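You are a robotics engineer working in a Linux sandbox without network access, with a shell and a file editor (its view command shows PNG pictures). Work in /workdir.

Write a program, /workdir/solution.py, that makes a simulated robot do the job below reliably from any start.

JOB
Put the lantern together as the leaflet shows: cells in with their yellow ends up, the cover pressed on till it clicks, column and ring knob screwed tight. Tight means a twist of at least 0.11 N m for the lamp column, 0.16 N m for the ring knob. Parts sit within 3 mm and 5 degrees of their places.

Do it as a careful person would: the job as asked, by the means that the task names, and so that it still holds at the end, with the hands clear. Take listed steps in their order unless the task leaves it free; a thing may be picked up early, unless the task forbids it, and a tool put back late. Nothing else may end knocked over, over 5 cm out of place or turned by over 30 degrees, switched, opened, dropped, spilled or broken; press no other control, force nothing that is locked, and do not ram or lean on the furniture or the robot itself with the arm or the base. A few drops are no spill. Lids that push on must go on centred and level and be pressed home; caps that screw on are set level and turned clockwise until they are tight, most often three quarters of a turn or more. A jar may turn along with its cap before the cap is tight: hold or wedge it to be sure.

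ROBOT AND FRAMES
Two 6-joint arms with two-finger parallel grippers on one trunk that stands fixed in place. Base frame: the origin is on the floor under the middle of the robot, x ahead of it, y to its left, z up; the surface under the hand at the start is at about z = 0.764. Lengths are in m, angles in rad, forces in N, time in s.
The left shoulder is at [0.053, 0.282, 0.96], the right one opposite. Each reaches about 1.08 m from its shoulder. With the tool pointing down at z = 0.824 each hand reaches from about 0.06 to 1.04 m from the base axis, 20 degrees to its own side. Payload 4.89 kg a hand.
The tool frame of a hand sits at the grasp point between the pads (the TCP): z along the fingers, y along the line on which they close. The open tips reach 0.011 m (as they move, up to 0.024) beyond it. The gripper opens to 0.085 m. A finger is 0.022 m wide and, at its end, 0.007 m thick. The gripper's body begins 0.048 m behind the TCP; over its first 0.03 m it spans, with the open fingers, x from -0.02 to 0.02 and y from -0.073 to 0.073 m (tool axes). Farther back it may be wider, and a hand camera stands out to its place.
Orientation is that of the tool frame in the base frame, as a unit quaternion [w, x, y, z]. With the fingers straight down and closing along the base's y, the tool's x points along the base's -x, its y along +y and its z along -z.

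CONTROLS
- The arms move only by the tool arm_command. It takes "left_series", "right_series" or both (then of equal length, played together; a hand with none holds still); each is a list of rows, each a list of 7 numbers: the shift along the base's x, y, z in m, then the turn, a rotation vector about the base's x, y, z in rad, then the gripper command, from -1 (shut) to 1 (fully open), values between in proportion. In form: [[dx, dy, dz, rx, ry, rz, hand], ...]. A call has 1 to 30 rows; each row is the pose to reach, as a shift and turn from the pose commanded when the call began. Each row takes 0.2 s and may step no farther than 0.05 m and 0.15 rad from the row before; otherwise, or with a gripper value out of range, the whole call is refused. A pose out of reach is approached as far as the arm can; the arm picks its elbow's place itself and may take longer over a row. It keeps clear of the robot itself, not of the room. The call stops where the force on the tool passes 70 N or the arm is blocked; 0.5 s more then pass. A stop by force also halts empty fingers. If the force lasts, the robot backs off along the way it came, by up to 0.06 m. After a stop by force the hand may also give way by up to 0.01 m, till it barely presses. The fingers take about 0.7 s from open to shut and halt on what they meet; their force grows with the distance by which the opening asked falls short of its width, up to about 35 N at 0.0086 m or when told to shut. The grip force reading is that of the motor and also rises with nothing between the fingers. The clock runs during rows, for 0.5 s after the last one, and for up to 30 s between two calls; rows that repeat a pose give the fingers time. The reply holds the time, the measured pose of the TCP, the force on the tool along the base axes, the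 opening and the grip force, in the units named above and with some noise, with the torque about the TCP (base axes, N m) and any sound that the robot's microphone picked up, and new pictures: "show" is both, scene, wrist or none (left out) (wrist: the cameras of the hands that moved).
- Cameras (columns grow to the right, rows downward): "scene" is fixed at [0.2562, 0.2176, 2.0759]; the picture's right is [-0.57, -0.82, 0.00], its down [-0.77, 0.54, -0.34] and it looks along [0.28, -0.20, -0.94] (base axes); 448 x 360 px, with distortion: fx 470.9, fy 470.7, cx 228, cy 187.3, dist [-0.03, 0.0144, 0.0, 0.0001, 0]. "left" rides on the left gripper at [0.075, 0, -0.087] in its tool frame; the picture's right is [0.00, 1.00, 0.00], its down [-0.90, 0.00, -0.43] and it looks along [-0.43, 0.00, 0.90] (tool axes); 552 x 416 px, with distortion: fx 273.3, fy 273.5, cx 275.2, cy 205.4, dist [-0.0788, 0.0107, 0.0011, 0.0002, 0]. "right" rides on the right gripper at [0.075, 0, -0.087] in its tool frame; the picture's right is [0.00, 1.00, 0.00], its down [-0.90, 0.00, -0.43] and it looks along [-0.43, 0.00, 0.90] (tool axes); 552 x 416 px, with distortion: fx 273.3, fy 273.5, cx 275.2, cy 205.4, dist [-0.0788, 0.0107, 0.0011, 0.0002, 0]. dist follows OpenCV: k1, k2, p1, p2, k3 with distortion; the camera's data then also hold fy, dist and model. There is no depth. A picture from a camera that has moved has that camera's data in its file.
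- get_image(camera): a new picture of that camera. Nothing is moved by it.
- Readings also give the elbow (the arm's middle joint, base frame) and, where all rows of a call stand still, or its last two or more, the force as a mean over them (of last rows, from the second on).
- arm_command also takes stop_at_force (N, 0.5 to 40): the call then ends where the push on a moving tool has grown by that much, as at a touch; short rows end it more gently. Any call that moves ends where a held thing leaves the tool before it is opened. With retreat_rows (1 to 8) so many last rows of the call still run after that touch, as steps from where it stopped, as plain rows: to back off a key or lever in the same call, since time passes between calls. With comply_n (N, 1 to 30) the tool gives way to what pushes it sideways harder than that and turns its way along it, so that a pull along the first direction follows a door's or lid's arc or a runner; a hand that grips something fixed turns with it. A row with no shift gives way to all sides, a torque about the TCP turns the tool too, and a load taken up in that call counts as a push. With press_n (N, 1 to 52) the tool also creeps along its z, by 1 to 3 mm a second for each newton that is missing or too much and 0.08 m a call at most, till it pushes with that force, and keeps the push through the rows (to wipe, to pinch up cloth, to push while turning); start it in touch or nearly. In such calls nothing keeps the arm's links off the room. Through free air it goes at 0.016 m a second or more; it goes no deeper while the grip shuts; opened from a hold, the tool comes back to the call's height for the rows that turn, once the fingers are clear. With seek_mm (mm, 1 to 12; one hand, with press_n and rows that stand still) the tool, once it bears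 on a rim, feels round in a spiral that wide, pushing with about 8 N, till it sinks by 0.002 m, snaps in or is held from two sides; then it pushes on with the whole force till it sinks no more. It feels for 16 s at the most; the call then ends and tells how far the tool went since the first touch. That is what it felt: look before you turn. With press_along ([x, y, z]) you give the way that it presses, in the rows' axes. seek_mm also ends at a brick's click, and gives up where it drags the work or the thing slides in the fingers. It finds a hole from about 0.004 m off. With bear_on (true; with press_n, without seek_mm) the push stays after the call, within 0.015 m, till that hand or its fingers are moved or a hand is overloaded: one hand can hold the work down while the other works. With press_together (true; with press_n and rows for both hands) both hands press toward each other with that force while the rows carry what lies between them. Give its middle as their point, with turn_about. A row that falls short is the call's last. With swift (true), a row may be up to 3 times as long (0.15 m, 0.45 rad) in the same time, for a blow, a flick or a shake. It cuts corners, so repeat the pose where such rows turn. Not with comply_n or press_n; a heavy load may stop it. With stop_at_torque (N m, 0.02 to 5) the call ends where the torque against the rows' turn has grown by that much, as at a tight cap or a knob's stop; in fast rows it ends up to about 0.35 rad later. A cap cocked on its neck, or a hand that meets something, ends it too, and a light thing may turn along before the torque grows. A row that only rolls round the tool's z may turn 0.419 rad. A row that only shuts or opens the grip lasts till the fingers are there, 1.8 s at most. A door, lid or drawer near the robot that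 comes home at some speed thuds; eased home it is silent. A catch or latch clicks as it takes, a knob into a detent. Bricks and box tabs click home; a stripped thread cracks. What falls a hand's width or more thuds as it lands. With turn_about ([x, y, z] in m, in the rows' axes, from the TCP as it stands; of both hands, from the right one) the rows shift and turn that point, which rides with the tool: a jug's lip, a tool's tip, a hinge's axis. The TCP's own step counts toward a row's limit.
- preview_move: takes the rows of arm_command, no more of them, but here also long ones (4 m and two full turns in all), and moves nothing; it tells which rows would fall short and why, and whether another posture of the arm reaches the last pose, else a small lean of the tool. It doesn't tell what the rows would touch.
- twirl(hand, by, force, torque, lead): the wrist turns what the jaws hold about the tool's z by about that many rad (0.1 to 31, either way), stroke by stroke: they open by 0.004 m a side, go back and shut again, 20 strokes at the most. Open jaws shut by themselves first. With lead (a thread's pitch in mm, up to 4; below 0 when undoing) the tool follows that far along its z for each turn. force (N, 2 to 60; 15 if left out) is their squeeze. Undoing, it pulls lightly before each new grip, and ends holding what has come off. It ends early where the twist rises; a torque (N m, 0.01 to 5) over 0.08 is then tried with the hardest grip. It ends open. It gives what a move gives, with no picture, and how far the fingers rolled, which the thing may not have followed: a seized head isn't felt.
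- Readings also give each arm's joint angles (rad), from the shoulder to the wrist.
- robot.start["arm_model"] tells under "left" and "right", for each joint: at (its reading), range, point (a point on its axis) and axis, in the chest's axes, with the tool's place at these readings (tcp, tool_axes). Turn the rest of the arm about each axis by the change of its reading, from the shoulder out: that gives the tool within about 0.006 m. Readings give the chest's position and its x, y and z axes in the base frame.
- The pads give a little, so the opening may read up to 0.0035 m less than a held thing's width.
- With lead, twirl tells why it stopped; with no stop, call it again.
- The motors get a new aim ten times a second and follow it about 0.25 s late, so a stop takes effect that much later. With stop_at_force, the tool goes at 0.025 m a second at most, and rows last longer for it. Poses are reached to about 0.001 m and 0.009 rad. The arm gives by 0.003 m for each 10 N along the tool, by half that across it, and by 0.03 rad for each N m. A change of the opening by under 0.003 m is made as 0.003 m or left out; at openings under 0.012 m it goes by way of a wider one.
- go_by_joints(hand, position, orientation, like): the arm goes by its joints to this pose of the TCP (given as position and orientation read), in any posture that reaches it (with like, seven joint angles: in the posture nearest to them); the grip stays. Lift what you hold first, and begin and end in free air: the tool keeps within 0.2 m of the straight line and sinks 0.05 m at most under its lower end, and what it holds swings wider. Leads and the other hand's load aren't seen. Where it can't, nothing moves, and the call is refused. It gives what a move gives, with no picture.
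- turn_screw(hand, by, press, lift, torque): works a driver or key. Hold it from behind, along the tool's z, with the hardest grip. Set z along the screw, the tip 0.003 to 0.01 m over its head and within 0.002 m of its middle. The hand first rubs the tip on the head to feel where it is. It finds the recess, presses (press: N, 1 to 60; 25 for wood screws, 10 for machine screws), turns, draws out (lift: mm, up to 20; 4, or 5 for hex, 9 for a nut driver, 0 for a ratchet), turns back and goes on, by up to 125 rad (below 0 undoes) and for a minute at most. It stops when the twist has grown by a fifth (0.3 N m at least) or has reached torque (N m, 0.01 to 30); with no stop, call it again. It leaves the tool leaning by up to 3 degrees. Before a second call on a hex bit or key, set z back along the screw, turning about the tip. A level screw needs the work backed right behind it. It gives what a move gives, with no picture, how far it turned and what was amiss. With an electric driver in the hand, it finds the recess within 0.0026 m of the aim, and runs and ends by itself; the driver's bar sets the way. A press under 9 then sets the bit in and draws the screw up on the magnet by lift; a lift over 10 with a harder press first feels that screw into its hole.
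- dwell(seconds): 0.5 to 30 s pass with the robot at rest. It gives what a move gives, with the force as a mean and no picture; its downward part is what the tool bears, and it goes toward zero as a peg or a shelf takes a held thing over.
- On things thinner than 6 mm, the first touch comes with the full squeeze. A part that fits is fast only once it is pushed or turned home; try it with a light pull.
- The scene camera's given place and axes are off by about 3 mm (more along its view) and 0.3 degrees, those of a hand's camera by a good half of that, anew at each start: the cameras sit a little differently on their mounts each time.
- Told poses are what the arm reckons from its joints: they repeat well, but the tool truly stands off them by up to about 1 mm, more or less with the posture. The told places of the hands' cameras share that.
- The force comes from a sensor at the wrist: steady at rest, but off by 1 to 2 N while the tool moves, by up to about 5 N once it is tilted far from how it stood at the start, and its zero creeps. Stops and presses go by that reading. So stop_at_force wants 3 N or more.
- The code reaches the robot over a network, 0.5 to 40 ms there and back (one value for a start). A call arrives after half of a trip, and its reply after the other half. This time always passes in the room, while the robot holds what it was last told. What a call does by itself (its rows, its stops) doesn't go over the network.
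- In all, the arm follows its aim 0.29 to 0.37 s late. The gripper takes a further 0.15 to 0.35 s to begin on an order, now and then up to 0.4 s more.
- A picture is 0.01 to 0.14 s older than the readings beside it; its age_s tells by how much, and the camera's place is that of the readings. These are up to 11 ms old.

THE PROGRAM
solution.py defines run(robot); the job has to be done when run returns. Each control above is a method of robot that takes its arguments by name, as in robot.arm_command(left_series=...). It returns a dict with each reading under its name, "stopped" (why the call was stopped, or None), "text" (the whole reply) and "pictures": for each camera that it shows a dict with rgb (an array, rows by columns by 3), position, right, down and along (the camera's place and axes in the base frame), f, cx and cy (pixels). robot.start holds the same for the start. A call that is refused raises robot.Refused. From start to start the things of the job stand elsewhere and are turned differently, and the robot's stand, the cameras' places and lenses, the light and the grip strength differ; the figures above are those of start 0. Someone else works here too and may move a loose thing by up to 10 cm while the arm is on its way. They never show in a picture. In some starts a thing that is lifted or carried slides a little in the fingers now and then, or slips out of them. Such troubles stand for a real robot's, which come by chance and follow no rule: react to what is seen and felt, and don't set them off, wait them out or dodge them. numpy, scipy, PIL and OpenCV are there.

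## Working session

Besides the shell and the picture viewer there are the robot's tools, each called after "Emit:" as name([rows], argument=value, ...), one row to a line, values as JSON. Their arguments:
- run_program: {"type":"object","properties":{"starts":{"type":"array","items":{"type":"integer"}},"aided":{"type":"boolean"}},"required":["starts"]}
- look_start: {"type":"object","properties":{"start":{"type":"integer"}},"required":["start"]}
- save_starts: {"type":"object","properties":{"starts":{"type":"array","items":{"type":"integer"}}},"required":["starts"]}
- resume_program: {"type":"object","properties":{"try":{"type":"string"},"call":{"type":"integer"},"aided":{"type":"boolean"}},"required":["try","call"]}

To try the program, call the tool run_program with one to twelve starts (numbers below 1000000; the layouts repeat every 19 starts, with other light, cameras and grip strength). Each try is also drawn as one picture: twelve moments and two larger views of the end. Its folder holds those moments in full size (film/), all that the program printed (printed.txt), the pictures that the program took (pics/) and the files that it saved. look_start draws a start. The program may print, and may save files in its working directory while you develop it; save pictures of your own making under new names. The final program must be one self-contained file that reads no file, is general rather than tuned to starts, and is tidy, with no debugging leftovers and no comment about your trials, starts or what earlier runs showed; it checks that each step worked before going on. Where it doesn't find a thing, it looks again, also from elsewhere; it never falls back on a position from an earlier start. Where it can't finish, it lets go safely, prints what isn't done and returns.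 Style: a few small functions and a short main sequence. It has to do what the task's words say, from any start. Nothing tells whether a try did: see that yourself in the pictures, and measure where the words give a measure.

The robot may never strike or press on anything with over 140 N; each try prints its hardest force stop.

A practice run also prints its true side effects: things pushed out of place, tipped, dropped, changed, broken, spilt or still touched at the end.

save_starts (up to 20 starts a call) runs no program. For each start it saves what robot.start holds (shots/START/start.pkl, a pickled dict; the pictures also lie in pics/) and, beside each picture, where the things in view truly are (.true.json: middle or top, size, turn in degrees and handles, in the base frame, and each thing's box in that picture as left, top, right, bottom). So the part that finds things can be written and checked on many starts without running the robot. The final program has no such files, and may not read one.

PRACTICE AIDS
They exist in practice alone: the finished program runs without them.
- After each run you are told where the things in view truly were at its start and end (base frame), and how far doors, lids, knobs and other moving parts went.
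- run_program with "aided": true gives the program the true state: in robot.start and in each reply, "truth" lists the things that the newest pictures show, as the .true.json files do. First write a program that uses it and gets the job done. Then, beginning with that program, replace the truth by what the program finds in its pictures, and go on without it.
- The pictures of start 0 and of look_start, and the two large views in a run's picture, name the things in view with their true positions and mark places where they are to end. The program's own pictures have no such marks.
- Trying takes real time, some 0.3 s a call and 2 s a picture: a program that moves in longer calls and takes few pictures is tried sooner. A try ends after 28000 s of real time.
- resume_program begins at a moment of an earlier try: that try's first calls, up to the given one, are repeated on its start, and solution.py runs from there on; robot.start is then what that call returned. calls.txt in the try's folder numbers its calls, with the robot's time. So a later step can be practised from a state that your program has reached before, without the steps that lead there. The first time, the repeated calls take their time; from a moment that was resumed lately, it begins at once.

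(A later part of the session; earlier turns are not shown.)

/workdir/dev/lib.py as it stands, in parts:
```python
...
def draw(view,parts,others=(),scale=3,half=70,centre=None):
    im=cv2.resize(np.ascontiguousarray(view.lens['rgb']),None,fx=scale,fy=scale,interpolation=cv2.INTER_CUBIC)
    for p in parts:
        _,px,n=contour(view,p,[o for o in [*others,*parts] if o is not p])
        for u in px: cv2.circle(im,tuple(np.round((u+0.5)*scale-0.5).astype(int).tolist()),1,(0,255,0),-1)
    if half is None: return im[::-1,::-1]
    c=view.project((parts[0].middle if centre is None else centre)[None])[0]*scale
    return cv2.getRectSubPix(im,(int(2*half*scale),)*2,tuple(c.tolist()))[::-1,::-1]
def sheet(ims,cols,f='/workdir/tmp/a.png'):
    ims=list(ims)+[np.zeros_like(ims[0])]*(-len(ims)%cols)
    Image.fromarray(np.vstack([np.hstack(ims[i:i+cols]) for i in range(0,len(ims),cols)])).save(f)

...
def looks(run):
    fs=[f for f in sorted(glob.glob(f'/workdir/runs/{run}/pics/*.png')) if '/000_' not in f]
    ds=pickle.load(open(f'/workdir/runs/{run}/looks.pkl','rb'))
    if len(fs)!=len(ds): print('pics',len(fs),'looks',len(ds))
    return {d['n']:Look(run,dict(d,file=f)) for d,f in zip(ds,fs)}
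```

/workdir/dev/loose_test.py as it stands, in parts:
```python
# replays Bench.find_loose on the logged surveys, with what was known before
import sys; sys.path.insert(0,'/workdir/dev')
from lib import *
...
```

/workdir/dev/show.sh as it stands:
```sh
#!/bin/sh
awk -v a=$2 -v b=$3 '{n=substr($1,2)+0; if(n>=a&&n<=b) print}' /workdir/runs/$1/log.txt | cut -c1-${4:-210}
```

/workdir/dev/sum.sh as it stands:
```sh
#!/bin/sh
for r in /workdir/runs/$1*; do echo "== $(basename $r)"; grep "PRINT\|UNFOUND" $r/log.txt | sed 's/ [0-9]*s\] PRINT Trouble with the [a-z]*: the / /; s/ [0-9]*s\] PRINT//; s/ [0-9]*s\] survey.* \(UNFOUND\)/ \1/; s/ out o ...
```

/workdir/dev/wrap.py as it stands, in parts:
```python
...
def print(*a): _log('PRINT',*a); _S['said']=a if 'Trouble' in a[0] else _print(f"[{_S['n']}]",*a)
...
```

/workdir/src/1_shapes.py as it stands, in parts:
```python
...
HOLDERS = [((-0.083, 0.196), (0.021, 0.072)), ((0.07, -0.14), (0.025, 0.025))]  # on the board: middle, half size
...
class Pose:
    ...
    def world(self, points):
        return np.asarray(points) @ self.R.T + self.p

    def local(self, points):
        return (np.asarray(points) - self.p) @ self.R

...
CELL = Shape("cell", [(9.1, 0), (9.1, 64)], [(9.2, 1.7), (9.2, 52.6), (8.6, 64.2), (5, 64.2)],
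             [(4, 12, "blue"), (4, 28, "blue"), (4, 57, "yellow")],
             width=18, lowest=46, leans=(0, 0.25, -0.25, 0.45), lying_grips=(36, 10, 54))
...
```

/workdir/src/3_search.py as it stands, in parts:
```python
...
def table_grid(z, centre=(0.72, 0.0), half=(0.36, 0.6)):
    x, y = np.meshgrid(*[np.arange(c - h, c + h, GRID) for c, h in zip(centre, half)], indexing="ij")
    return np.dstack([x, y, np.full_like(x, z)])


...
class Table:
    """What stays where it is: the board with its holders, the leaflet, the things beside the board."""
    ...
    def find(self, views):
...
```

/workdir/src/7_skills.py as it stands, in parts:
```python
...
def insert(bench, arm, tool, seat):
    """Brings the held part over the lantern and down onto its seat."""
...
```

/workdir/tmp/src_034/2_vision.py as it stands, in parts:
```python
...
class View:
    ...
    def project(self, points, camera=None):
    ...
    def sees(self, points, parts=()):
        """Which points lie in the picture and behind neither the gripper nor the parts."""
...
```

Emit:
run_program(starts=[69,70,71,72,73,74,75,76,77,78,79,80], aided=true)

```text
start 69: the program ran to its end; ended at 986 s after 501 calls; force stops 0; side effects: none; picture: runs/035_start69/film.png
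truly, at the start (base frame, m): rechargeable cell middle [0.559, 0.457, 0.773], turned -1.0 degrees; rechargeable cell middle [0.578, 0.284, 0.804], turned -64.0 degrees; rechargeable cell middle [0.488, 0.321, 0.773], turned -87.0 degrees; reflector cone middle [0.631, 0.012, 0.781], turned -23.0 degrees; lantern globe middle [0.753, -0.149, 0.819], turned 39.0 degrees; lantern hood middle [0.571, -0.158, 0.785], turned 177.0 degrees; battery cover middle [0.799, 0.365, 0.802], turned 66.0 degrees; lamp column middle [0.763, -0.02, 0.829], turned -90.0 degrees; ring knob middle [0.835, 0.214, 0.786], turned -85.0 degrees; lantern base middle [0.683, 0.12, 0.796], turned -90.0 degrees; lantern parts board middle [0.693, 0.12, 0.776], turned -90.0 degrees; blue cloth middle [0.85, 0.595, 0.776], its own corners [[0.805, 0.643, 0.767], [0.801, 0.634, 0.773], [0.785, 0.624, 0.773], [0.803, 0.642, 0.785]], 29% lying open
truly, at the end (base frame, m): lantern globe middle [0.684, 0.121, 0.897], turned 51.0 degrees; lantern hood middle [0.683, 0.12, 0.951], turned -174.0 degrees; battery cover middle [0.683, 0.12, 0.843], turned 42.0 degrees; ring knob middle [0.683, 0.12, 0.986], turned -69.0 degrees; right tool box catch middle [0.688, -0.527, 0.896], turned to 0.0 degrees (shut 0.0, open 100.0); yellow t-shirt middle [0.412, -0.65, 0.786], its own corners (two of the hem, then the upper outer ends) [[0.361, -0.673, 0.767], [0.416, -0.644, 0.766], [0.444, -0.712, 0.765], [0.368, -0.535, 0.765]], the middle of its top edge [0.457, -0.615, 0.766], 22% lying open
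truly, parts that move: tool box lid turns from 0 (shut) to 105 (open) degrees: -0 at the start, -0 to -0 on the way, -0 at the end; right tool box catch turns from 0 (shut) to 100 (open) degrees: 0 at the start, 0 to 0 on the way, 0 at the end; left tool box catch turns from 0 (shut) to 100 (open) degrees: 0 at the start, 0 to 0 on the way, 0 at the end; spray bottle trigger turns from 0 (shut) to 20 (open) degrees: -0 at the start, -0 to -0 on the way, -0 at the end
[501] The lantern is together.
calls 501 clock 986 real 859 cpu 84

start 70: the program ran to its end; ended at 1030 s after 539 calls; force stops 0; side effects: ln reflector is still touched; picture: runs/035_start70/film.png
truly, at the start (base frame, m): rechargeable cell middle [0.646, 0.217, 0.804], turned 169.0 degrees; rechargeable cell middle [0.641, 0.022, 0.804], turned -26.0 degrees; rechargeable cell middle [0.686, 0.101, 0.804], turned 38.0 degrees; reflector cone middle [0.635, -0.257, 0.781], turned -2.0 degrees; lantern globe middle [0.973, -0.307, 0.817], turned 90.0 degrees; lantern hood middle [0.707, -0.36, 0.785], turned 69.0 degrees; battery cover middle [0.897, 0.122, 0.802], turned 45.0 degrees; lamp column middle [0.863, -0.22, 0.829], turned -90.0 degrees; ring knob middle [0.781, -0.258, 0.786], turned -169.0 degrees; blue cloth middle [0.95, 0.395, 0.776], its own corners [[0.905, 0.443, 0.767], [0.901, 0.434, 0.773], [0.885, 0.424, 0.773], [0.903, 0.442, 0.785]], 29% lying open
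truly, at the end (base frame, m): reflector cone middle [0.085, -0.144, 0.062], turned -58.0 degrees; lantern globe middle [0.973, -0.307, 0.817], turned 90.0 degrees; lantern hood middle [0.707, -0.36, 0.785], turned 69.0 degrees; battery cover middle [0.783, -0.08, 0.843], turned 23.0 degrees; lamp column middle [0.783, -0.08, 0.918], turned -72.0 degrees; ring knob middle [0.781, -0.258, 0.786], turned -169.0 degrees
truly, parts that move: right tool box catch turns from 0 (shut) to 100 (open) degrees: 0 at the start, 0 to 0 on the way, 0 at the end
[539] Not on the lantern: cone, globe, hood, knob.
calls 539 clock 1030 real 843 cpu 142

start 71: the program ran to its end; ended at 719 s after 370 calls; force stops 0; side effects: none; picture: runs/035_start71/film.png
truly, at the start (base frame, m): rechargeable cell middle [0.666, 0.41, 0.773], turned 1.0 degrees; rechargeable cell middle [0.666, 0.135, 0.804], turned -30.0 degrees; rechargeable cell middle [0.759, 0.151, 0.804], turned 68.0 degrees; reflector cone middle [0.632, -0.06, 0.781], turned -32.0 degrees; lantern globe middle [0.756, -0.08, 0.819], turned 76.0 degrees; lantern hood middle [0.738, -0.239, 0.784], turned -122.0 degrees; battery cover middle [0.797, 0.313, 0.802], turned 150.0 degrees; lamp column middle [0.863, -0.07, 0.829], turned -90.0 degrees; ring knob middle [0.928, -0.113, 0.786], turned 58.0 degrees; lantern base middle [0.783, 0.07, 0.796], turned -90.0 degrees; lantern parts board middle [0.793, 0.07, 0.776], turned -90.0 degrees
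truly, at the end (base frame, m): reflector cone middle [0.785, 0.07, 0.87], turned -47.0 degrees; lantern globe middle [0.784, 0.07, 0.897], turned 95.0 degrees; lantern hood middle [0.785, 0.07, 0.951], turned -97.0 degrees; battery cover middle [0.784, 0.07, 0.843], turned 130.0 degrees; lamp column middle [0.784, 0.07, 0.919], turned -75.0 degrees; ring knob middle [0.784, 0.07, 0.986], turned 60.0 degrees; yellow t-shirt middle [0.512, -0.7, 0.786], its own corners (two of the hem, then the upper outer ends) [[0.461, -0.723, 0.767], [0.516, -0.694, 0.766], [0.544, -0.762, 0.765], [0.468, -0.585, 0.765]], the middle of its top edge [0.557, -0.665, 0.766], 22% lying open; right tool box catch middle [0.788, -0.577, 0.896], turned to 0.0 degrees (shut 0.0, open 100.0)
truly, parts that move: right tool box catch turns from 0 (shut) to 100 (open) degrees: 0 at the start, 0 to 0 on the way, 0 at the end; left tool box catch turns from 0 (shut) to 100 (open) degrees: 0 at the start, 0 to 0 on the way, 0 at the end; tool box lid turns from 0 (shut) to 105 (open) degrees: -0 at the start, -0 to -0 on the way, -0 at the end
[370] The lantern is together.
calls 370 clock 719 real 760 cpu 44

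start 72: the program ran to its end; ended at 868 s after 457 calls; force stops 0; side effects: none; picture: runs/035_start72/film.png
truly, at the start (base frame, m): rechargeable cell middle [0.663, 0.252, 0.804], turned 47.0 degrees; rechargeable cell middle [0.669, 0.126, 0.804], turned 111.0 degrees; rechargeable cell middle [0.492, 0.019, 0.773], turned 89.0 degrees; reflector cone middle [0.57, -0.136, 0.781], turned -101.0 degrees; lantern globe middle [0.574, -0.042, 0.819], turned 93.0 degrees; lantern hood middle [0.733, -0.246, 0.785], turned 110.0 degrees; battery cover middle [0.781, 0.182, 0.802], turned 144.0 degrees; lamp column middle [0.763, -0.12, 0.829], turned -90.0 degrees; ring knob middle [0.818, 0.063, 0.786], turned -69.0 degrees; lantern base middle [0.683, 0.02, 0.796], turned -90.0 degrees; lantern parts board middle [0.693, 0.02, 0.776], turned -90.0 degrees; blue cloth middle [0.85, 0.495, 0.776], its own corners [[0.805, 0.543, 0.767], [0.801, 0.534, 0.773], [0.785, 0.524, 0.773], [0.803, 0.542, 0.785]], 29% lying open; rubber mallet middle [0.71, -0.45, 0.793], turned 6.0 degrees
truly, at the end (base frame, m): reflector cone middle [0.683, 0.022, 0.87], turned -133.0 degrees; lantern globe middle [0.683, 0.023, 0.897], turned 95.0 degrees; lantern hood middle [0.683, 0.023, 0.951], turned 126.0 degrees; battery cover middle [0.683, 0.022, 0.843], turned 136.0 degrees; lamp column middle [0.683, 0.022, 0.919], turned -76.0 degrees; ring knob middle [0.683, 0.022, 0.986], turned 101.0 degrees; yellow t-shirt middle [0.412, -0.75, 0.786], its own corners (two of the hem, then the upper outer ends) [[0.361, -0.773, 0.767], [0.416, -0.744, 0.766], [0.444, -0.812, 0.765], [0.368, -0.635, 0.765]], the middle of its top edge [0.457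, -0.715, 0.766], 22% lying open
truly, parts that move: right tool box catch turns from 0 (shut) to 100 (open) degrees: 0 at the start, 0 to 0 on the way, 0 at the end; left tool box catch turns from 0 (shut) to 100 (open) degrees: 0 at the start, 0 to 0 on the way, 0 at the end; tool box lid turns from 0 (shut) to 105 (open) degrees: -0 at the start, -0 to -0 on the way, -0 at the end; spray bottle trigger turns from 0 (shut) to 20 (open) degrees: -0 at the start, -0 to -0 on the way, -0 at the end
[457] The lantern is together.
calls 457 clock 868 real 899 cpu 81

start 73: the program ran to its end; ended at 803 s after 397 calls; force stops 0; side effects: none; picture: runs/035_start73/film.png
truly, at the start (base frame, m): rechargeable cell middle [0.578, 0.179, 0.804], turned 178.0 degrees; rechargeable cell middle [0.589, 0.073, 0.804], turned 40.0 degrees; rechargeable cell middle [0.486, -0.023, 0.773], turned -90.0 degrees; reflector cone middle [0.662, -0.25, 0.781], turned -13.0 degrees; lantern globe middle [0.576, -0.259, 0.819], turned -57.0 degrees; lantern hood middle [0.591, -0.374, 0.785], turned -74.0 degrees; battery cover middle [0.796, 0.091, 0.802], turned 95.0 degrees; lamp column middle [0.763, -0.22, 0.829], turned -90.0 degrees; ring knob middle [0.68, 0.036, 0.786], turned -114.0 degrees; lantern base middle [0.683, -0.08, 0.796], turned -90.0 degrees; lantern parts board middle [0.693, -0.08, 0.776], turned -90.0 degrees
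truly, at the end (base frame, m): reflector cone middle [0.682, -0.079, 0.87], turned -27.0 degrees; lantern globe middle [0.683, -0.079, 0.897], turned -36.0 degrees; lantern hood middle [0.683, -0.079, 0.951], turned -50.0 degrees; battery cover middle [0.682, -0.079, 0.843], turned 82.0 degrees; lamp column middle [0.682, -0.079, 0.919], turned -75.0 degrees; ring knob middle [0.682, -0.079, 0.986], turned 37.0 degrees; right tool box catch middle [0.688, -0.727, 0.896], turned to 0.0 degrees (shut 0.0, open 100.0)
truly, parts that move: right tool box catch turns from 0 (shut) to 100 (open) degrees: 0 at the start, 0 to 0 on the way, 0 at the end; spray bottle trigger turns from 0 (shut) to 20 (open) degrees: -0 at the start, -0 to -0 on the way, -0 at the end
[397] The lantern is together.
calls 397 clock 802 real 749 cpu 55

start 74: the program ran to its end; ended at 845 s after 434 calls; force stops 0; side effects: none; picture: runs/035_start74/film.png
truly, at the start (base frame, m): rechargeable cell middle [0.572, 0.299, 0.804], turned 131.0 degrees; rechargeable cell middle [0.574, 0.049, 0.804], turned -90.0 degrees; rechargeable cell middle [0.582, 0.216, 0.804], turned -117.0 degrees; reflector cone middle [0.648, -0.116, 0.781], turned -15.0 degrees; lantern globe middle [0.739, -0.179, 0.819], turned 82.0 degrees; lantern hood middle [0.609, -0.269, 0.785], turned -21.0 degrees; battery cover middle [0.786, 0.263, 0.802], turned -157.0 degrees; lamp column middle [0.763, -0.12, 0.829], turned -90.0 degrees; ring knob middle [0.817, -0.052, 0.786], turned 11.0 degrees; lantern base middle [0.683, 0.02, 0.796], turned -90.0 degrees; lantern parts board middle [0.693, 0.02, 0.776], turned -90.0 degrees
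truly, at the end (base frame, m): reflector cone middle [0.637, -0.046, 0.781], turned -36.0 degrees; lantern globe middle [0.739, -0.179, 0.819], turned 82.0 degrees; lantern hood middle [0.609, -0.269, 0.785], turned -21.0 degrees; battery cover middle [0.681, 0.021, 0.843], turned 178.0 degrees; lamp column middle [0.681, 0.021, 0.918], turned -122.0 degrees; ring knob middle [0.815, -0.052, 0.786], turned 11.0 degrees; right tool box catch middle [0.688, -0.627, 0.896], turned to 0.0 degrees (shut 0.0, open 100.0); yellow t-shirt middle [0.412, -0.75, 0.786], its own corners (two of the hem, then the upper outer ends) [[0.361, -0.773, 0.767], [0.416, -0.744, 0.766], [0.444, -0.812, 0.765], [0.368, -0.635, 0.765]], the middle of its top edge [0.457, -0.715, 0.766], 22% lying open
truly, parts that move: right tool box catch turns from 0 (shut) to 100 (open) degrees: 0 at the start, 0 to 0 on the way, 0 at the end; left tool box catch turns from 0 (shut) to 100 (open) degrees: 0 at the start, 0 to 0 on the way, 0 at the end; tool box lid turns from 0 (shut) to 105 (open) degrees: -0 at the start, -0 to -0 on the way, -0 at the end; spray bottle trigger turns from 0 (shut) to 20 (open) degrees: -0 at the start, -0 to -0 on the way, -0 at the end
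[434] Not on the lantern: cone, globe, hood, knob.
calls 434 clock 845 real 718 cpu 123

start 75: the program ran to its end; ended at 916 s after 456 calls; force stops 0; side effects: none; picture: runs/035_start75/film.png
truly, at the start (base frame, m): rechargeable cell middle [0.741, 0.207, 0.804], turned -54.0 degrees; rechargeable cell middle [0.755, -0.005, 0.804], turned -129.0 degrees; rechargeable cell middle [0.669, 0.04, 0.804], turned 70.0 degrees; reflector cone middle [0.652, -0.272, 0.781], turned 40.0 degrees; lantern globe middle [0.946, -0.318, 0.819], turned -122.0 degrees; lantern hood middle [0.623, -0.155, 0.784], turned 160.0 degrees; battery cover middle [0.842, 0.167, 0.802], turned 104.0 degrees; lamp column middle [0.863, -0.22, 0.829], turned -90.0 degrees; ring knob middle [0.944, -0.171, 0.786], turned -15.0 degrees; lantern base middle [0.783, -0.08, 0.796], turned -90.0 degrees; lantern parts board middle [0.793, -0.08, 0.776], turned -90.0 degrees
truly, at the end (base frame, m): reflector cone middle [0.783, -0.08, 0.87], turned -25.0 degrees; lantern globe middle [0.784, -0.081, 0.897], turned -105.0 degrees; lantern hood middle [0.784, -0.08, 0.951], turned 151.0 degrees; battery cover middle [0.784, -0.08, 0.843], turned 87.0 degrees; lamp column middle [0.784, -0.08, 0.919], turned -74.0 degrees; ring knob middle [0.783, -0.08, 0.986], turned 77.0 degrees
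truly, parts that move: right tool box catch turns from 0 (shut) to 100 (open) degrees: 0 at the start, 0 to 0 on the way, 0 at the end
[456] The lantern is together.
calls 456 clock 916 real 919 cpu 91

start 76: the program ran to its end; ended at 755 s after 363 calls; force stops 0; side effects: none; picture: runs/035_start76/film.png
truly, at the start (base frame, m): rechargeable cell middle [0.655, 0.222, 0.804], turned -17.0 degrees; rechargeable cell middle [0.492, -0.015, 0.773], turned 89.0 degrees; rechargeable cell middle [0.476, 0.144, 0.773], turned 89.0 degrees; reflector cone middle [0.601, -0.188, 0.781], turned 16.0 degrees; lantern globe middle [0.77, -0.302, 0.819], turned -84.0 degrees; lantern hood middle [0.586, -0.284, 0.785], turned -77.0 degrees; battery cover middle [0.782, 0.173, 0.802], turned -64.0 degrees; lamp column middle [0.763, -0.17, 0.829], turned -90.0 degrees; ring knob middle [0.818, -0.199, 0.786], turned -32.0 degrees; blue cloth middle [0.85, 0.445, 0.776], its own corners [[0.805, 0.493, 0.767], [0.801, 0.484, 0.773], [0.785, 0.474, 0.773], [0.803, 0.492, 0.785]], 29% lying open; white side panel middle [0.802, 0.707, 0.871], turned -77.0 degrees; lantern base middle [0.683, -0.03, 0.796], turned -90.0 degrees; rubber mallet middle [0.71, -0.5, 0.793], turned 6.0 degrees; teal cloth middle [0.985, 0.438, 0.785], its own corners [[1.015, 0.456, 0.767], [1.05, 0.376, 0.776], [0.944, 0.319, 0.769], [0.951, 0.537, 0.77]], 30% lying open; lantern parts board middle [0.693, -0.03, 0.776], turned -90.0 degrees; lantern leaflet middle [0.977, -0.083, 0.897], turned -89.0 degrees
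truly, at the end (base frame, m): reflector cone middle [0.685, -0.031, 0.87], turned 18.0 degrees; lantern globe middle [0.685, -0.031, 0.897], turned -74.0 degrees; lantern hood middle [0.686, -0.031, 0.951], turned -65.0 degrees; battery cover middle [0.685, -0.031, 0.843], turned -81.0 degrees; lamp column middle [0.685, -0.031, 0.919], turned -90.0 degrees; ring knob middle [0.685, -0.031, 0.986], turned 106.0 degrees; right tool box catch middle [0.688, -0.677, 0.896], turned to 0.0 degrees (shut 0.0, open 100.0); yellow t-shirt middle [0.412, -0.8, 0.786], its own corners (two of the hem, then the upper outer ends) [[0.361, -0.823, 0.767], [0.416, -0.794, 0.766], [0.444, -0.862, 0.765], [0.368, -0.685, 0.765]], the middle of its top edge [0.457, -0.765, 0.766], 22% lying open
truly, parts that move: right tool box catch turns from 0 (shut) to 100 (open) degrees: 0 at the start, 0 to 0 on the way, 0 at the end; left tool box catch turns from 0 (shut) to 100 (open) degrees: 0 at the start, 0 to 0 on the way, 0 at the end; spray bottle trigger turns from 0 (shut) to 20 (open) degrees: -0 at the start, -0 to -0 on the way, -0 at the end
[363] The lantern is together.
calls 363 clock 755 real 713 cpu 48

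start 77: the program ran to its end; ended at 902 s after 496 calls; force stops 0; side effects: none; picture: runs/035_start77/film.png
truly, at the start (base frame, m): rechargeable cell middle [0.791, 0.295, 0.804], turned -34.0 degrees; rechargeable cell middle [0.649, 0.115, 0.804], turned 75.0 degrees; rechargeable cell middle [0.772, 0.221, 0.804], turned 48.0 degrees; reflector cone middle [0.675, -0.08, 0.781], turned -90.0 degrees; lantern globe middle [0.857, -0.185, 0.819], turned -177.0 degrees; lantern hood middle [0.634, -0.205, 0.785], turned -110.0 degrees; battery cover middle [0.89, 0.21, 0.802], turned -109.0 degrees; lamp column middle [0.863, -0.12, 0.829], turned -90.0 degrees; ring knob middle [0.936, -0.132, 0.786], turned -3.0 degrees; lantern base middle [0.783, 0.02, 0.796], turned -90.0 degrees; lantern parts board middle [0.793, 0.02, 0.776], turned -90.0 degrees; blue cloth middle [0.95, 0.495, 0.776], its own corners [[0.905, 0.543, 0.767], [0.901, 0.534, 0.773], [0.885, 0.524, 0.773], [0.903, 0.542, 0.785]], 29% lying open
truly, at the end (base frame, m): reflector cone middle [0.785, 0.02, 0.87], turned -104.0 degrees; lantern globe middle [0.785, 0.019, 0.897], turned -158.0 degrees; lantern hood middle [0.831, 0.183, 0.785], turned 43.0 degrees; battery cover middle [0.785, 0.02, 0.843], turned -117.0 degrees; lamp column middle [0.785, 0.02, 0.918], turned -149.0 degrees; ring knob middle [0.934, -0.132, 0.786], turned -3.0 degrees; yellow t-shirt middle [0.512, -0.75, 0.786], its own corners (two of the hem, then the upper outer ends) [[0.461, -0.773, 0.767], [0.516, -0.744, 0.766], [0.544, -0.812, 0.765], [0.468, -0.635, 0.765]], the middle of its top edge [0.557, -0.715, 0.766], 22% lying open
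truly, parts that move: right tool box catch turns from 0 (shut) to 100 (open) degrees: 0 at the start, 0 to 0 on the way, 0 at the end; tool box lid turns from 0 (shut) to 105 (open) degrees: -0 at the start, -0 to -0 on the way, -0 at the end; left tool box catch turns from 0 (shut) to 100 (open) degrees: 0 at the start, 0 to 0 on the way, 0 at the end
[496] Not on the lantern: hood, knob.
calls 496 clock 902 real 738 cpu 100

start 78: the program ran to its end; ended at 786 s after 402 calls; force stops 0; side effects: none; picture: runs/035_start78/film.png
truly, at the start (base frame, m): rechargeable cell middle [0.901, 0.256, 0.804], turned 84.0 degrees; rechargeable cell middle [0.658, -0.078, 0.804], turned -49.0 degrees; rechargeable cell middle [0.668, 0.139, 0.804], turned -5.0 degrees; reflector cone middle [0.629, -0.299, 0.781], turned -104.0 degrees; lantern globe middle [0.862, -0.346, 0.817], turned -141.0 degrees; lantern hood middle [0.737, -0.341, 0.784], turned -101.0 degrees; battery cover middle [0.91, -0.059, 0.802], turned -170.0 degrees; lamp column middle [0.863, -0.17, 0.829], turned -90.0 degrees; ring knob middle [0.905, 0.087, 0.786], turned -142.0 degrees; lantern base middle [0.783, -0.03, 0.796], turned -90.0 degrees; lantern parts board middle [0.793, -0.03, 0.776], turned -90.0 degrees
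truly, at the end (base frame, m): reflector cone middle [0.786, -0.029, 0.87], turned -89.0 degrees; lantern globe middle [0.786, -0.029, 0.897], turned -112.0 degrees; lantern hood middle [0.786, -0.029, 0.951], turned -76.0 degrees; battery cover middle [0.786, -0.029, 0.843], turned 167.0 degrees; lamp column middle [0.786, -0.029, 0.919], turned -95.0 degrees; ring knob middle [0.786, -0.03, 0.986], turned -100.0 degrees
truly, parts that move: right tool box catch turns from 0 (shut) to 100 (open) degrees: 0 at the start, 0 to 0 on the way, 0 at the end
[402] The lantern is together.
calls 402 clock 786 real 764 cpu 59

start 79: the program ran to its end; ended at 628 s after 352 calls; force stops 0; side effects: none; picture: runs/035_start79/film.png
truly, at the start (base frame, m): rechargeable cell middle [0.755, 0.366, 0.773], turned -180.0 degrees; rechargeable cell middle [0.624, 0.133, 0.804], turned -45.0 degrees; rechargeable cell middle [0.626, 0.094, 0.804], turned -14.0 degrees; reflector cone middle [0.73, -0.079, 0.781], turned 85.0 degrees; lantern globe middle [0.61, -0.154, 0.819], turned 28.0 degrees; lantern hood middle [0.654, -0.282, 0.785], turned -28.0 degrees; battery cover middle [0.803, 0.22, 0.802], turned -90.0 degrees; lamp column middle [0.813, -0.12, 0.829], turned -90.0 degrees; ring knob middle [0.881, 0.242, 0.786], turned 2.0 degrees; lantern base middle [0.733, 0.02, 0.796], turned -90.0 degrees; lantern parts board middle [0.743, 0.02, 0.776], turned -90.0 degrees
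truly, at the end (base frame, m): rechargeable cell middle [0.735, 0.236, 0.781], turned 130.0 degrees; rechargeable cell middle [0.722, 0.041, 0.81], turned -45.0 degrees; rechargeable cell middle [0.757, 0.02, 0.81], turned 15.0 degrees; reflector cone middle [0.73, -0.079, 0.781], turned 85.0 degrees; lantern globe middle [0.61, -0.154, 0.819], turned 28.0 degrees; lantern hood middle [0.654, -0.282, 0.785], turned -28.0 degrees; battery cover middle [0.804, 0.219, 0.802], turned -90.0 degrees; lamp column middle [0.813, -0.12, 0.829], turned -90.0 degrees; ring knob middle [0.878, 0.242, 0.786], turned 2.0 degrees; yellow t-shirt middle [0.462, -0.75, 0.786], its own corners (two of the hem, then the upper outer ends) [[0.411, -0.773, 0.767], [0.466, -0.744, 0.766], [0.494, -0.812, 0.765], [0.418, -0.635, 0.765]], the middle of its top edge [0.507, -0.715, 0.766], 22% lying open; right tool box catch middle [0.738, -0.627, 0.896], turned to 0.0 degrees (shut 0.0, open 100.0)
truly, parts that move: right tool box catch turns from 0 (shut) to 100 (open) degrees: 0 at the start, 0 to 0 on the way, 0 at the end; tool box lid turns from 0 (shut) to 105 (open) degrees: -0 at the start, -0 to -0 on the way, -0 at the end; left tool box catch turns from 0 (shut) to 100 (open) degrees: 0 at the start, 0 to 0 on the way, 0 at the end
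[352] Not on the lantern: cell, cover, column, cone, globe, hood, knob.
calls 352 clock 628 real 582 cpu 130

start 80: the program ran to its end; ended at 1141 s after 578 calls; force stops 0; side effects: none; picture: runs/035_start80/film.png
truly, at the start (base frame, m): rechargeable cell middle [0.643, -0.108, 0.804], turned -17.0 degrees; rechargeable cell middle [0.613, -0.063, 0.804], turned 81.0 degrees; rechargeable cell middle [0.607, 0.027, 0.804], turned -74.0 degrees; reflector cone middle [0.722, -0.156, 0.781], turned 13.0 degrees; lantern globe middle [0.781, -0.268, 0.819], turned 46.0 degrees; lantern hood middle [0.593, -0.27, 0.785], turned -109.0 degrees; battery cover middle [0.842, 0.199, 0.802], turned -158.0 degrees; lamp column middle [0.813, -0.17, 0.829], turned -90.0 degrees; ring knob middle [0.858, -0.112, 0.786], turned 73.0 degrees; lantern base middle [0.733, -0.03, 0.796], turned -90.0 degrees; rubber mallet middle [0.76, -0.5, 0.793], turned 6.0 degrees; lantern parts board middle [0.743, -0.03, 0.776], turned -90.0 degrees
truly, at the end (base frame, m): reflector cone middle [0.736, -0.031, 0.87], turned -3.0 degrees; lantern globe middle [0.736, -0.03, 0.897], turned 59.0 degrees; lantern hood middle [0.736, -0.03, 0.951], turned -32.0 degrees; battery cover middle [0.736, -0.03, 0.843], turned -177.0 degrees; lamp column middle [0.736, -0.03, 0.919], turned -88.0 degrees; ring knob middle [0.736, -0.03, 0.986], turned 92.0 degrees
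truly, parts that move: right tool box catch turns from 0 (shut) to 100 (open) degrees: 0 at the start, 0 to 0 on the way, 0 at the end; left tool box catch turns from 0 (shut) to 100 (open) degrees: 0 at the start, 0 to 0 on the way, 0 at the end; spray bottle trigger turns from 0 (shut) to 20 (open) degrees: -0 at the start, -0 to -0 on the way, -0 at the end; tool box lid turns from 0 (shut) to 105 (open) degrees: -0 at the start, -0 to -0 on the way, -0 at the end
[578] The lantern is together.
calls 578 clock 1141 real 1023 cpu 127
```

```bash
cd /workdir && for s in 70 74 77 79; do dev/sum.sh 035_start$s 900; done
```

```text
== 035_start70
[54 cell slipped. [211 column slipped. [274 cone slipped. [311 UNFOUND cone [0.085, -0.144, 0.062] tilt 147 [314 cone is no longer where it was. [350 UNFOUND cone [0.085, -0.144, 0.062] tilt 147 [354 cone is no longer where it was. [390 UNFOUND cone [0.085, -0.144, 0.062] tilt 147 [390 Trouble with the cone: no cone is found that can be taken. [426 UNFOUND cone [0.085, -0.144, 0.062] tilt 147 [429 cone is no longer where it was. [466 UNFOUND cone [0.085, -0.144, 0.062] tilt 147 [466 Trouble with the cone: no cone is found that can be taken. [502 UNFOUND cone [0.085, -0.144, 0.062] tilt 147 [502 Trouble with the cone: no cone is found that can be taken. [538 UNFOUND cone [0.085, -0.144, 0.062] tilt 147 [538 Trouble with the cone: no cone is found that can be taken. [539 Not on the lantern: cone, globe, hood, knob. 

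== 035_start74
[177 cone slipped. [196 UNFOUND cone [0.637, -0.046, 0.781] tilt 180 [199 cone is no longer where it was. [235 UNFOUND cone [0.637, -0.046, 0.781] tilt 180 [239 cone is no longer where it was. [277 UNFOUND cone [0.637, -0.046, 0.781] tilt 180 [281 cone is no longer where it was. [319 UNFOUND cone [0.637, -0.046, 0.781] tilt 180 [319 Trouble with the cone: no cone is found that can be taken. [355 UNFOUND cone [0.637, -0.046, 0.781] tilt 180 [359 cone is no longer where it was. [394 UNFOUND cone [0.637, -0.046, 0.781] tilt 180 [397 cone is no longer where it was. [433 UNFOUND cone [0.637, -0.046, 0.781] tilt 180 [433 Trouble with the cone: no cone is found that can be taken. [434 Not on the lantern: cone, globe, hood, knob. 

== 035_start77
[76 cell slipped. [243 hood slipped. [279 UNFOUND hood [0.831, 0.183, 0.785] tilt 180 [279 Trouble with the hood: no hood is found that can be taken. [315 UNFOUND hood [0.831, 0.183, 0.785] tilt 180 [315 Trouble with the hood: no hood is found that can be taken. [351 UNFOUND hood [0.831, 0.183, 0.785] tilt 180 [351 Trouble with the hood: no hood is found that can be taken. [387 UNFOUND hood [0.831, 0.183, 0.785] tilt 180 [387 Trouble with the hood: no hood is found that can be taken. [423 UNFOUND hood [0.831, 0.183, 0.785] tilt 180 [423 Trouble with the hood: no hood is found that can be taken. [459 UNFOUND hood [0.831, 0.183, 0.785] tilt 180 [459 Trouble with the hood: no hood is found that can be taken. [495 UNFOUND hood [0.831, 0.183, 0.785] tilt 180 [495 Trouble with the hood: no hood is found that can be taken. [496 Not on the lantern: hood, knob. 

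== 035_start79
[92 cell slipped. [120 fingers met something over the cell. [148 fingers met something over the cell. [176 fingers met something over the cell. [222 fingers met something over the cell. [268 fingers met something over the cell. [305 UNFOUND cell [0.735, 0.236, 0.781] tilt 90 [312 fingers did not close on the cell. [351 UNFOUND cell [0.735, 0.236, 0.781] tilt 90 [351 Trouble with the cell: no cell is found that can be taken. [352 Not on the lantern: cell, cover, column, cone, globe, hood, knob. 
```

```bash
cd /workdir && dev/show.sh 035_start79 92 270 230 | grep -v "lantern 0"
```

```text
[92 152s]     arm_command l {} p [677.2, 232.9, 867.2] F [-0.4, 1.1, -1.1] gap 0.0 STOP ['INDUCED: left the tool']
[92 152s] PRINT Trouble with the cell: the cell slipped out of the fingers.
[112 179s]   refit hood 0.73 moved [-0.1, 0.1, 0.4] err [-0.9, 0.4, -0.6] tilt 9.9/10
[112 179s]   refit cover 0.47 moved [0.2, -0.1, -0.3] err [-1.4, -1.1, 0.2] tilt 0.0/0
[112 179s]   refit column 0.64 moved [-0.3, 0.0, 0.0] err [-1.1, -0.4, 0.0] tilt 0.1/0
[112 179s]   refit knob 0.53 moved [-2.7, -0.3, 0.0] err [-1.6, -0.4, -0.7] tilt 90.0/90
[112 179s]   refit cone 0.54 moved [-0.1, 0.0, 0.3] err [-0.5, 0.0, 0.3] tilt 0.0/0
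[112 179s]   refit globe 0.49 moved [-0.2, -0.1, 0.3] err [-1.5, -0.3, 0.8] tilt 0.2/0
[112 179s] survey hood 0.73 cover 0.47 cell 0.72~ column 0.64 knob 0.53~ cone 0.54 globe 0.49 
[112 179s] plan cell ('left', 3.44, [0.592, 0.027, 0.781], 'hand', [10.0, -0.0, 18.1], [18.2, 20.0])
[117 199s]   refit cell 0.68 moved [0.7, 0.4, -0.1] err [-1.3, -1.4, 0.0] tilt 90.0/90
[119 200s]   refit cell 0.67 moved [0.3, 0.0, -0.1] err [-1.0, -1.4, -0.0] tilt 90.0/90
[120 202s]     arm_command l {'stop_at_force': 6} p [717.1, 220.1, 810.8] F [-0.2, 0.2, 1.6] gap 0.038 STOP []
[120 202s] PRINT Trouble with the cell: the fingers met something over the cell.
[139 228s]   refit hood 0.75 moved [0.1, -0.2, -0.2] err [-0.8, 0.2, -0.8] tilt 9.9/10
[139 228s]   refit cover 0.49 moved [0.2, 0.5, -0.4] err [-1.2, -0.6, 0.1] tilt 0.1/0
[139 228s]   refit cell 0.72 moved [-0.9, 0.0, -0.2] err [-1.9, -1.4, -0.2] tilt 90.0/90
[139 228s]   refit column 0.64 moved [0.2, -0.1, -0.0] err [-0.9, -0.5, -0.0] tilt 0.1/0
[139 228s]   refit knob 0.54 moved [0.2, 0.3, -0.1] err [-1.4, -0.2, -0.8] tilt 90.0/90
[139 228s]   refit cone 0.56 moved [0.1, -0.1, 0.1] err [-0.5, -0.1, 0.1] tilt 0.0/0
[139 228s]   refit globe 0.54 moved [0.5, -0.1, -0.0] err [-1.0, -0.4, 0.5] tilt 0.2/0
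[139 228s] survey hood 0.75 cover 0.49 cell 0.54~ column 0.64 knob 0.54~ cone 0.56 globe 0.54 
[139 228s] plan cell ('left', 3.49, [0.608, 0.023, 0.781], 'hand', [-10.0, 0.0, 18.1], [18.2, 20.0])
[145 248s]   refit cell 0.61 moved [1.1, -0.3, -0.0] err [-0.7, -1.7, 0.1] tilt 90.0/90
[147 249s]   refit cell 0.61 moved [-0.2, -0.2, 0.1] err [-0.9, -1.9, 0.1] tilt 90.0/90
[148 250s]     arm_command l {'stop_at_force': 6} p [717.8, 219.6, 810.7] F [0.1, 0.6, 1.1] gap 0.038 STOP []
[148 250s] PRINT Trouble with the cell: the fingers met something over the cell.
[168 278s]   refit hood 0.71 moved [0.1, 0.2, 0.2] err [-0.7, 0.3, -0.6] tilt 9.9/10
[168 278s]   refit cover 0.46 moved [-0.0, -0.3, -0.0] err [-1.2, -0.9, 0.5] tilt 0.0/0
[168 278s]   refit cell 0.73 moved [-0.9, 0.1, -0.4] err [-1.8, -1.7, -0.2] tilt 90.0/90
[168 278s]   refit column 0.57 moved [0.3, 0.1, 0.1] err [-0.6, -0.4, 0.1] tilt 0.1/0
[168 278s]   refit knob 0.54 moved [0.1, -0.4, -0.1] err [-1.2, -0.6, -0.8] tilt 90.0/90
[168 278s]   refit cone 0.52 moved [-0.1, 0.2, 0.3] err [-0.6, 0.2, 0.3] tilt 0.0/0
[168 278s]   refit globe 0.46 moved [-0.4, 0.1, 0.3] err [-1.5, -0.2, 0.8] tilt 0.1/0
[168 278s] survey hood 0.71 cover 0.46 cell 0.41~ column 0.57 knob 0.54~ cone 0.52 globe 0.46 
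[168 278s] plan cell ('left', 4.14, [0.608, 0.023, 0.781], 'hand', [-6.0, -32.0, 11.6], [64.0, 20.0])
[173 296s]   refit cell 0.64 moved [0.9, 0.2, -0.0] err [-0.8, -1.5, 0.1] tilt 90.0/90
[175 297s]   refit cell 0.66 moved [0.3, -0.2, -0.1] err [-0.5, -1.8, -0.0] tilt 90.0/90
[176 299s]     arm_command l {'stop_at_force': 6} p [730.8, 238.8, 799.1] F [0.8, -0.4, 1.1] gap 0.0853 STOP []
[176 299s] PRINT Trouble with the cell: the fingers met something over the cell.
[195 322s]   refit hood 0.71 moved [0.0, -0.0, -0.3] err [-0.7, 0.3, -0.9] tilt 9.8/10
[195 322s]   refit cover 0.47 moved [-0.2, 0.1, -0.2] err [-1.5, -0.8, 0.3] tilt 0.0/0
[195 322s]   refit cell 0.72 moved [-1.4, 0.1, -0.2] err [-1.9, -1.7, -0.2] tilt 90.0/90
[195 322s]   refit column 0.56 moved [0.3, -0.0, 0.0] err [-0.4, -0.4, 0.0] tilt 0.1/0
[195 322s]   refit knob 0.53 moved [-0.3, 0.2, -0.1] err [-1.5, -0.3, -0.8] tilt 90.0/90
[195 322s]   refit cone 0.51 moved [0.3, -0.0, 0.2] err [-0.3, 0.2, 0.2] tilt 0.0/0
[195 322s]   refit globe 0.52 moved [0.3, -0.1, 0.1] err [-1.2, -0.3, 0.6] tilt 0.1/0
[213 356s]   refit hood 0.71 moved [-0.1, 0.0, 0.1] err [-0.7, 0.4, -0.9] tilt 10.0/10
[213 356s]   refit cover 0.55 moved [-0.1, 0.0, -0.5] err [-1.6, -0.8, 0.0] tilt 0.1/0
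[213 356s]   refit cell 0.71 moved [0.0, 0.1, -0.2] err [-1.9, -1.5, -0.1] tilt 90.0/90
[213 356s]   refit column 0.73 moved [-0.4, 0.1, -0.2] err [-0.8, -0.3, -0.2] tilt 0.1/0
[213 356s]   refit knob 0.64 moved [-0.2, 0.5, -0.1] err [-1.7, 0.1, -0.8] tilt 90.0/90
[213 356s]   refit cone 0.62 moved [-0.7, -0.1, -0.2] err [-0.9, 0.1, -0.2] tilt 0.0/0
[213 356s]   refit globe 0.46 moved [-0.1, 0.2, 0.2] err [-1.4, -0.2, 0.7] tilt 0.1/0
[213 356s] survey hood 0.71 cover 0.55 cell 0.30~ column 0.73 knob 0.64~ cone 0.62 globe 0.46 
[213 356s] plan cell ('left', 4.22, [0.624, 0.083, 0.781], 'hand', [6.0, 32.0, 11.6], [64.0, 20.0])
[219 380s]   refit cell 0.70 moved [0.9, -0.0, -0.0] err [-1.1, -1.6, 0.1] tilt 90.0/90
[221 381s]   refit cell 0.56 moved [-0.2, 0.2, 0.0] err [-1.3, -1.4, 0.1] tilt 90.0/90
[222 384s]     arm_command l {'stop_at_force': 6} p [730.0, 239.0, 799.0] F [-0.7, 0.1, 1.7] gap 0.0853 STOP []
[222 384s] PRINT Trouble with the cell: the fingers met something over the cell.
[242 410s]   refit hood 0.72 moved [-0.0, -0.2, 0.3] err [-0.8, 0.1, -0.5] tilt 10.0/10
[242 410s]   refit cover 0.50 moved [0.1, -0.1, -0.2] err [-1.5, -0.9, 0.3] tilt 0.0/0
[242 410s]   refit cell 0.72 moved [-0.9, -0.3, -0.2] err [-2.2, -1.6, -0.1] tilt 90.0/90
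[242 410s]   refit column 0.65 moved [-0.1, -0.3, -0.1] err [-0.9, -0.6, -0.1] tilt 0.1/0
[242 410s]   refit knob 0.55 moved [0.1, -0.3, 0.2] err [-1.7, -0.2, -0.5] tilt 90.0/90
[242 410s]   refit cone 0.57 moved [0.1, -0.2, 0.4] err [-0.8, -0.2, 0.4] tilt 0.0/0
[242 410s]   refit globe 0.51 moved [0.0, -0.3, 0.1] err [-1.3, -0.5, 0.6] tilt 0.1/0
[260 442s]   refit hood 0.70 moved [0.1, -0.0, -0.3] err [-0.7, 0.1, -0.8] tilt 9.9/10
[260 442s]   refit cover 0.57 moved [-0.0, 0.1, -0.4] err [-1.5, -0.8, 0.1] tilt 0.1/0
[260 442s]   refit cell 0.74 moved [0.2, 0.1, -0.0] err [-2.0, -1.5, 0.1] tilt 90.0/90
[260 442s]   refit column 0.71 moved [0.1, 0.2, 0.0] err [-0.7, -0.3, 0.0] tilt 0.2/0
[260 442s]   refit knob 0.67 moved [0.0, 0.3, -0.0] err [-1.6, 0.1, -0.7] tilt 90.0/90
[260 442s]   refit cone 0.60 moved [-0.1, 0.3, -0.2] err [-1.0, 0.1, -0.2] tilt 0.0/0
[260 442s]   refit globe 0.47 moved [0.0, 0.2, 0.1] err [-1.3, -0.3, 0.6] tilt 0.0/0
[260 442s] survey hood 0.70 cover 0.57 cell 0.23~ column 0.71 knob 0.67~ cone 0.60 globe 0.47 
[260 442s] plan cell ('left', 4.85, [0.608, 0.023, 0.781], 'hand', [0.0, -32.0, 15.2], [64.0, 20.0])
[265 464s]   refit cell 0.61 moved [1.8, -0.2, -0.0] err [-0.2, -1.7, 0.1] tilt 90.0/90
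[267 465s]   refit cell 0.65 moved [0.2, -0.3, -0.0] err [-0.0, -1.9, 0.0] tilt 90.0/90
[268 467s]     arm_command l {'stop_at_force': 6} p [730.6, 239.6, 802.7] F [0.5, 1.2, 0.5] gap 0.0853 STOP []
[268 467s] PRINT Trouble with the cell: the fingers met something over the cell.
```

```bash
cd /workdir && cat > tmp/t.py <<'EOF'
import sys; sys.path.insert(0,'/workdir/dev')
from lib import *
L=looks('035_start79'); print(list(L))
ims=[]
for n in (117,119,173,175):
    l=L[n]; c=[p for p in l.loose if p.shape is CELL]
    ims.append(draw(l.view,c,[],scale=2,half=130))
sheet(ims,2)
last=list(L.values()); V=[l.view for l in last[:8]]; t=Table(); t.find(V); print(t.board.p, np.degrees(np.arctan2(t.board.R[1,0],t.board.R[0,0])), t.board.local(c[0].middle), c[0].pose.axis)
EOF
OMP_NUM_THREADS=1 python tmp/t.py
```

```text
[3, 5, 7, 9, 12, 14, 16, 18, 20, 23, 26, 28, 31, 34, 37, 39, 43, 45, 53, 58, 63, 65, 73, 78, 84, 86, 97, 99, 101, 103, 106, 108, 110, 112, 117, 119, 124, 126, 128, 130, 133, 135, 137, 139, 145, 147, 153, 155, 157, 159, 162, 164, 166, 168, 173, 175, 180, 182, 184, 186, 189, 191, 193, 195, 198, 200, 202, 204, 207, 209, 211, 213, 219, 221, 227, 229, 231, 233, 236, 238, 240, 242, 245, 247, 249, 251, 254, 256, 258, 260, 265, 267, 272, 274, 276, 278, 281, 283, 285, 287, 290, 292, 294, 296, 299, 301, 303, 305, 308, 310, 318, 320, 322, 324, 327, 329, 331, 333, 336, 338, 340, 342, 345, 347, 349, 351]
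[0.73799998 0.016      0.772     ] 0.0 [-0.00384102  0.21845915  0.00905294] [7.59031264e-01 6.51054176e-01 1.74053771e-05]
```

View /workdir/tmp/a.png

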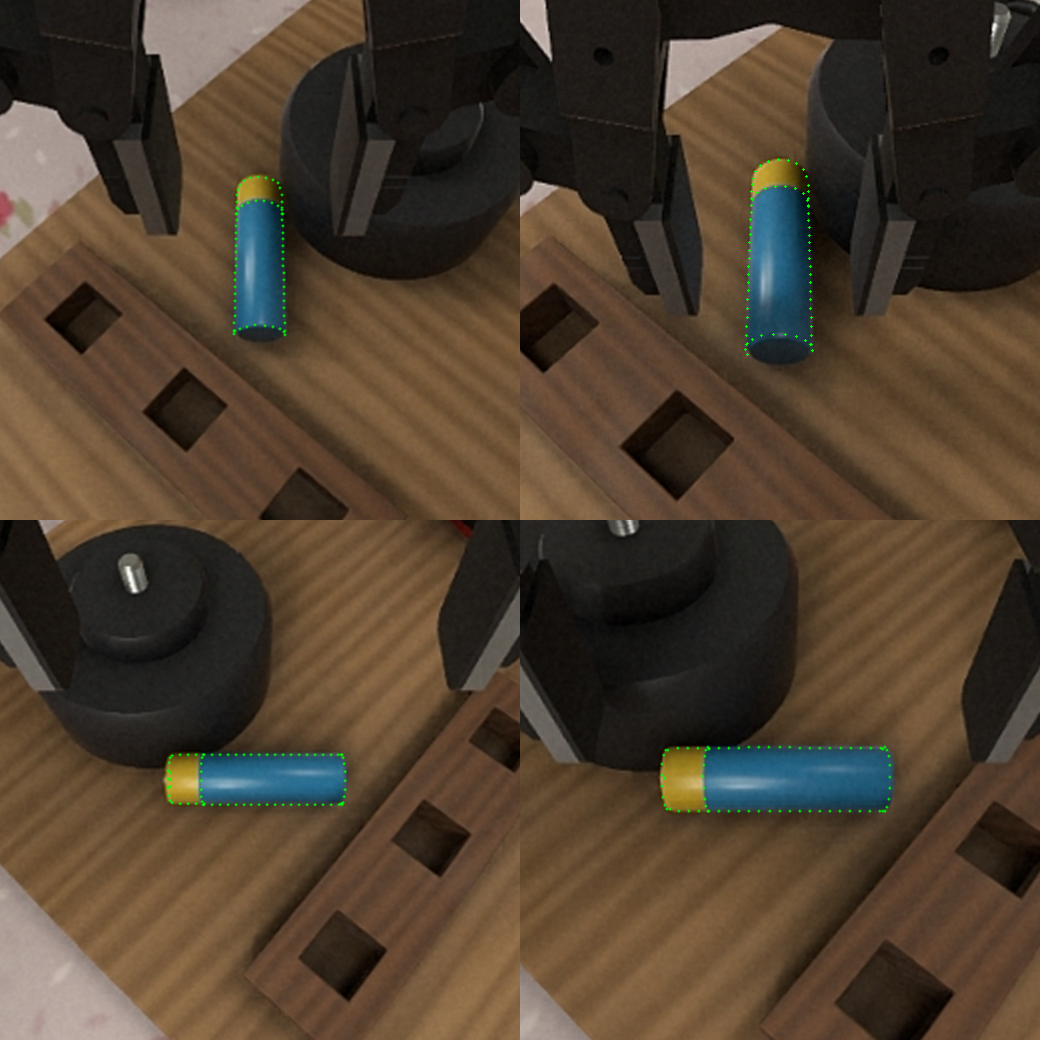

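```bash
cd /workdir && cat > tmp/t.py <<'EOF'
import sys; sys.path.insert(0,'/workdir/dev')
from lib import *
ims=[]
for run in ['035_start79','035_start69','035_start70','035_start71','035_start72','035_start73','035_start74','035_start75','035_start76','035_start77','035_start78','035_start80']:
    L=looks(run); last=list(L.values()); V=[l.view for l in last[:8]]; t=Table(); t.find(V)
    fix={s:[l.fix for l in last if l.side==s][-1] for s in('left','right')}
    for l,v in zip(last,V): v.camera=v.told@Pose(*fix[l.side])
    tr=[x for l in last[:8] for x in l.truth if x['name']=='lantern parts board']
    print(run,np.round((t.board.p-tr[0]['centre'])*1000)[:2] if tr else None, np.degrees(np.arctan2(t.board.R[1,0],t.board.R[0,0])).round(1))
    g=t.board.world(table_grid(0.016,(-0.07,0.196),(0.06,0.1)).reshape(-1,3))
    X,Y=np.meshgrid(np.arange(-0.14,0.0,0.0005),np.arange(0.1,0.3,0.0005),indexing='ij')
    P=t.board.world(np.c_[X.ravel(),Y.ravel(),np.full(X.size,0.016)])
    v=max(V,key=lambda v:(v.sees(g).sum(),-np.linalg.norm(v.camera.p-g.mean(0))))
    im=cv2.remap(v.lens['rgb'],v.project(P).reshape(*X.shape,2).astype(np.float32),None,cv2.INTER_CUBIC)
    (mx,my),(hx,hy)=HOLDERS[0]
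    f=lambda x,y:(int((y-0.1)/0.0005),int((x+0.14)/0.0005))
    cv2.rectangle(im,f(mx-hx,my-hy),f(mx+hx,my+hy),(0,255,0),1); ims.append(im)
sheet(ims,3)
EOF
OMP_NUM_THREADS=1 python tmp/t.py
```

```text
035_start79 [-5. -4.] 0.0
035_start69 [-3. -2.] 0.0
035_start70 [-3. -0.] 0.0
035_start71 [-3.  0.] 0.0
035_start72 [-1.  0.] 0.0
035_start73 [-1. -2.] 0.0
035_start74 [-1. -0.] 0.0
035_start75 [-3.  0.] 0.0
035_start76 [ 1. -0.] 0.0
035_start77 [-1. -2.] 0.0
035_start78 [-1. -0.] 0.0
035_start80 [-3. -0.] 0.0
```

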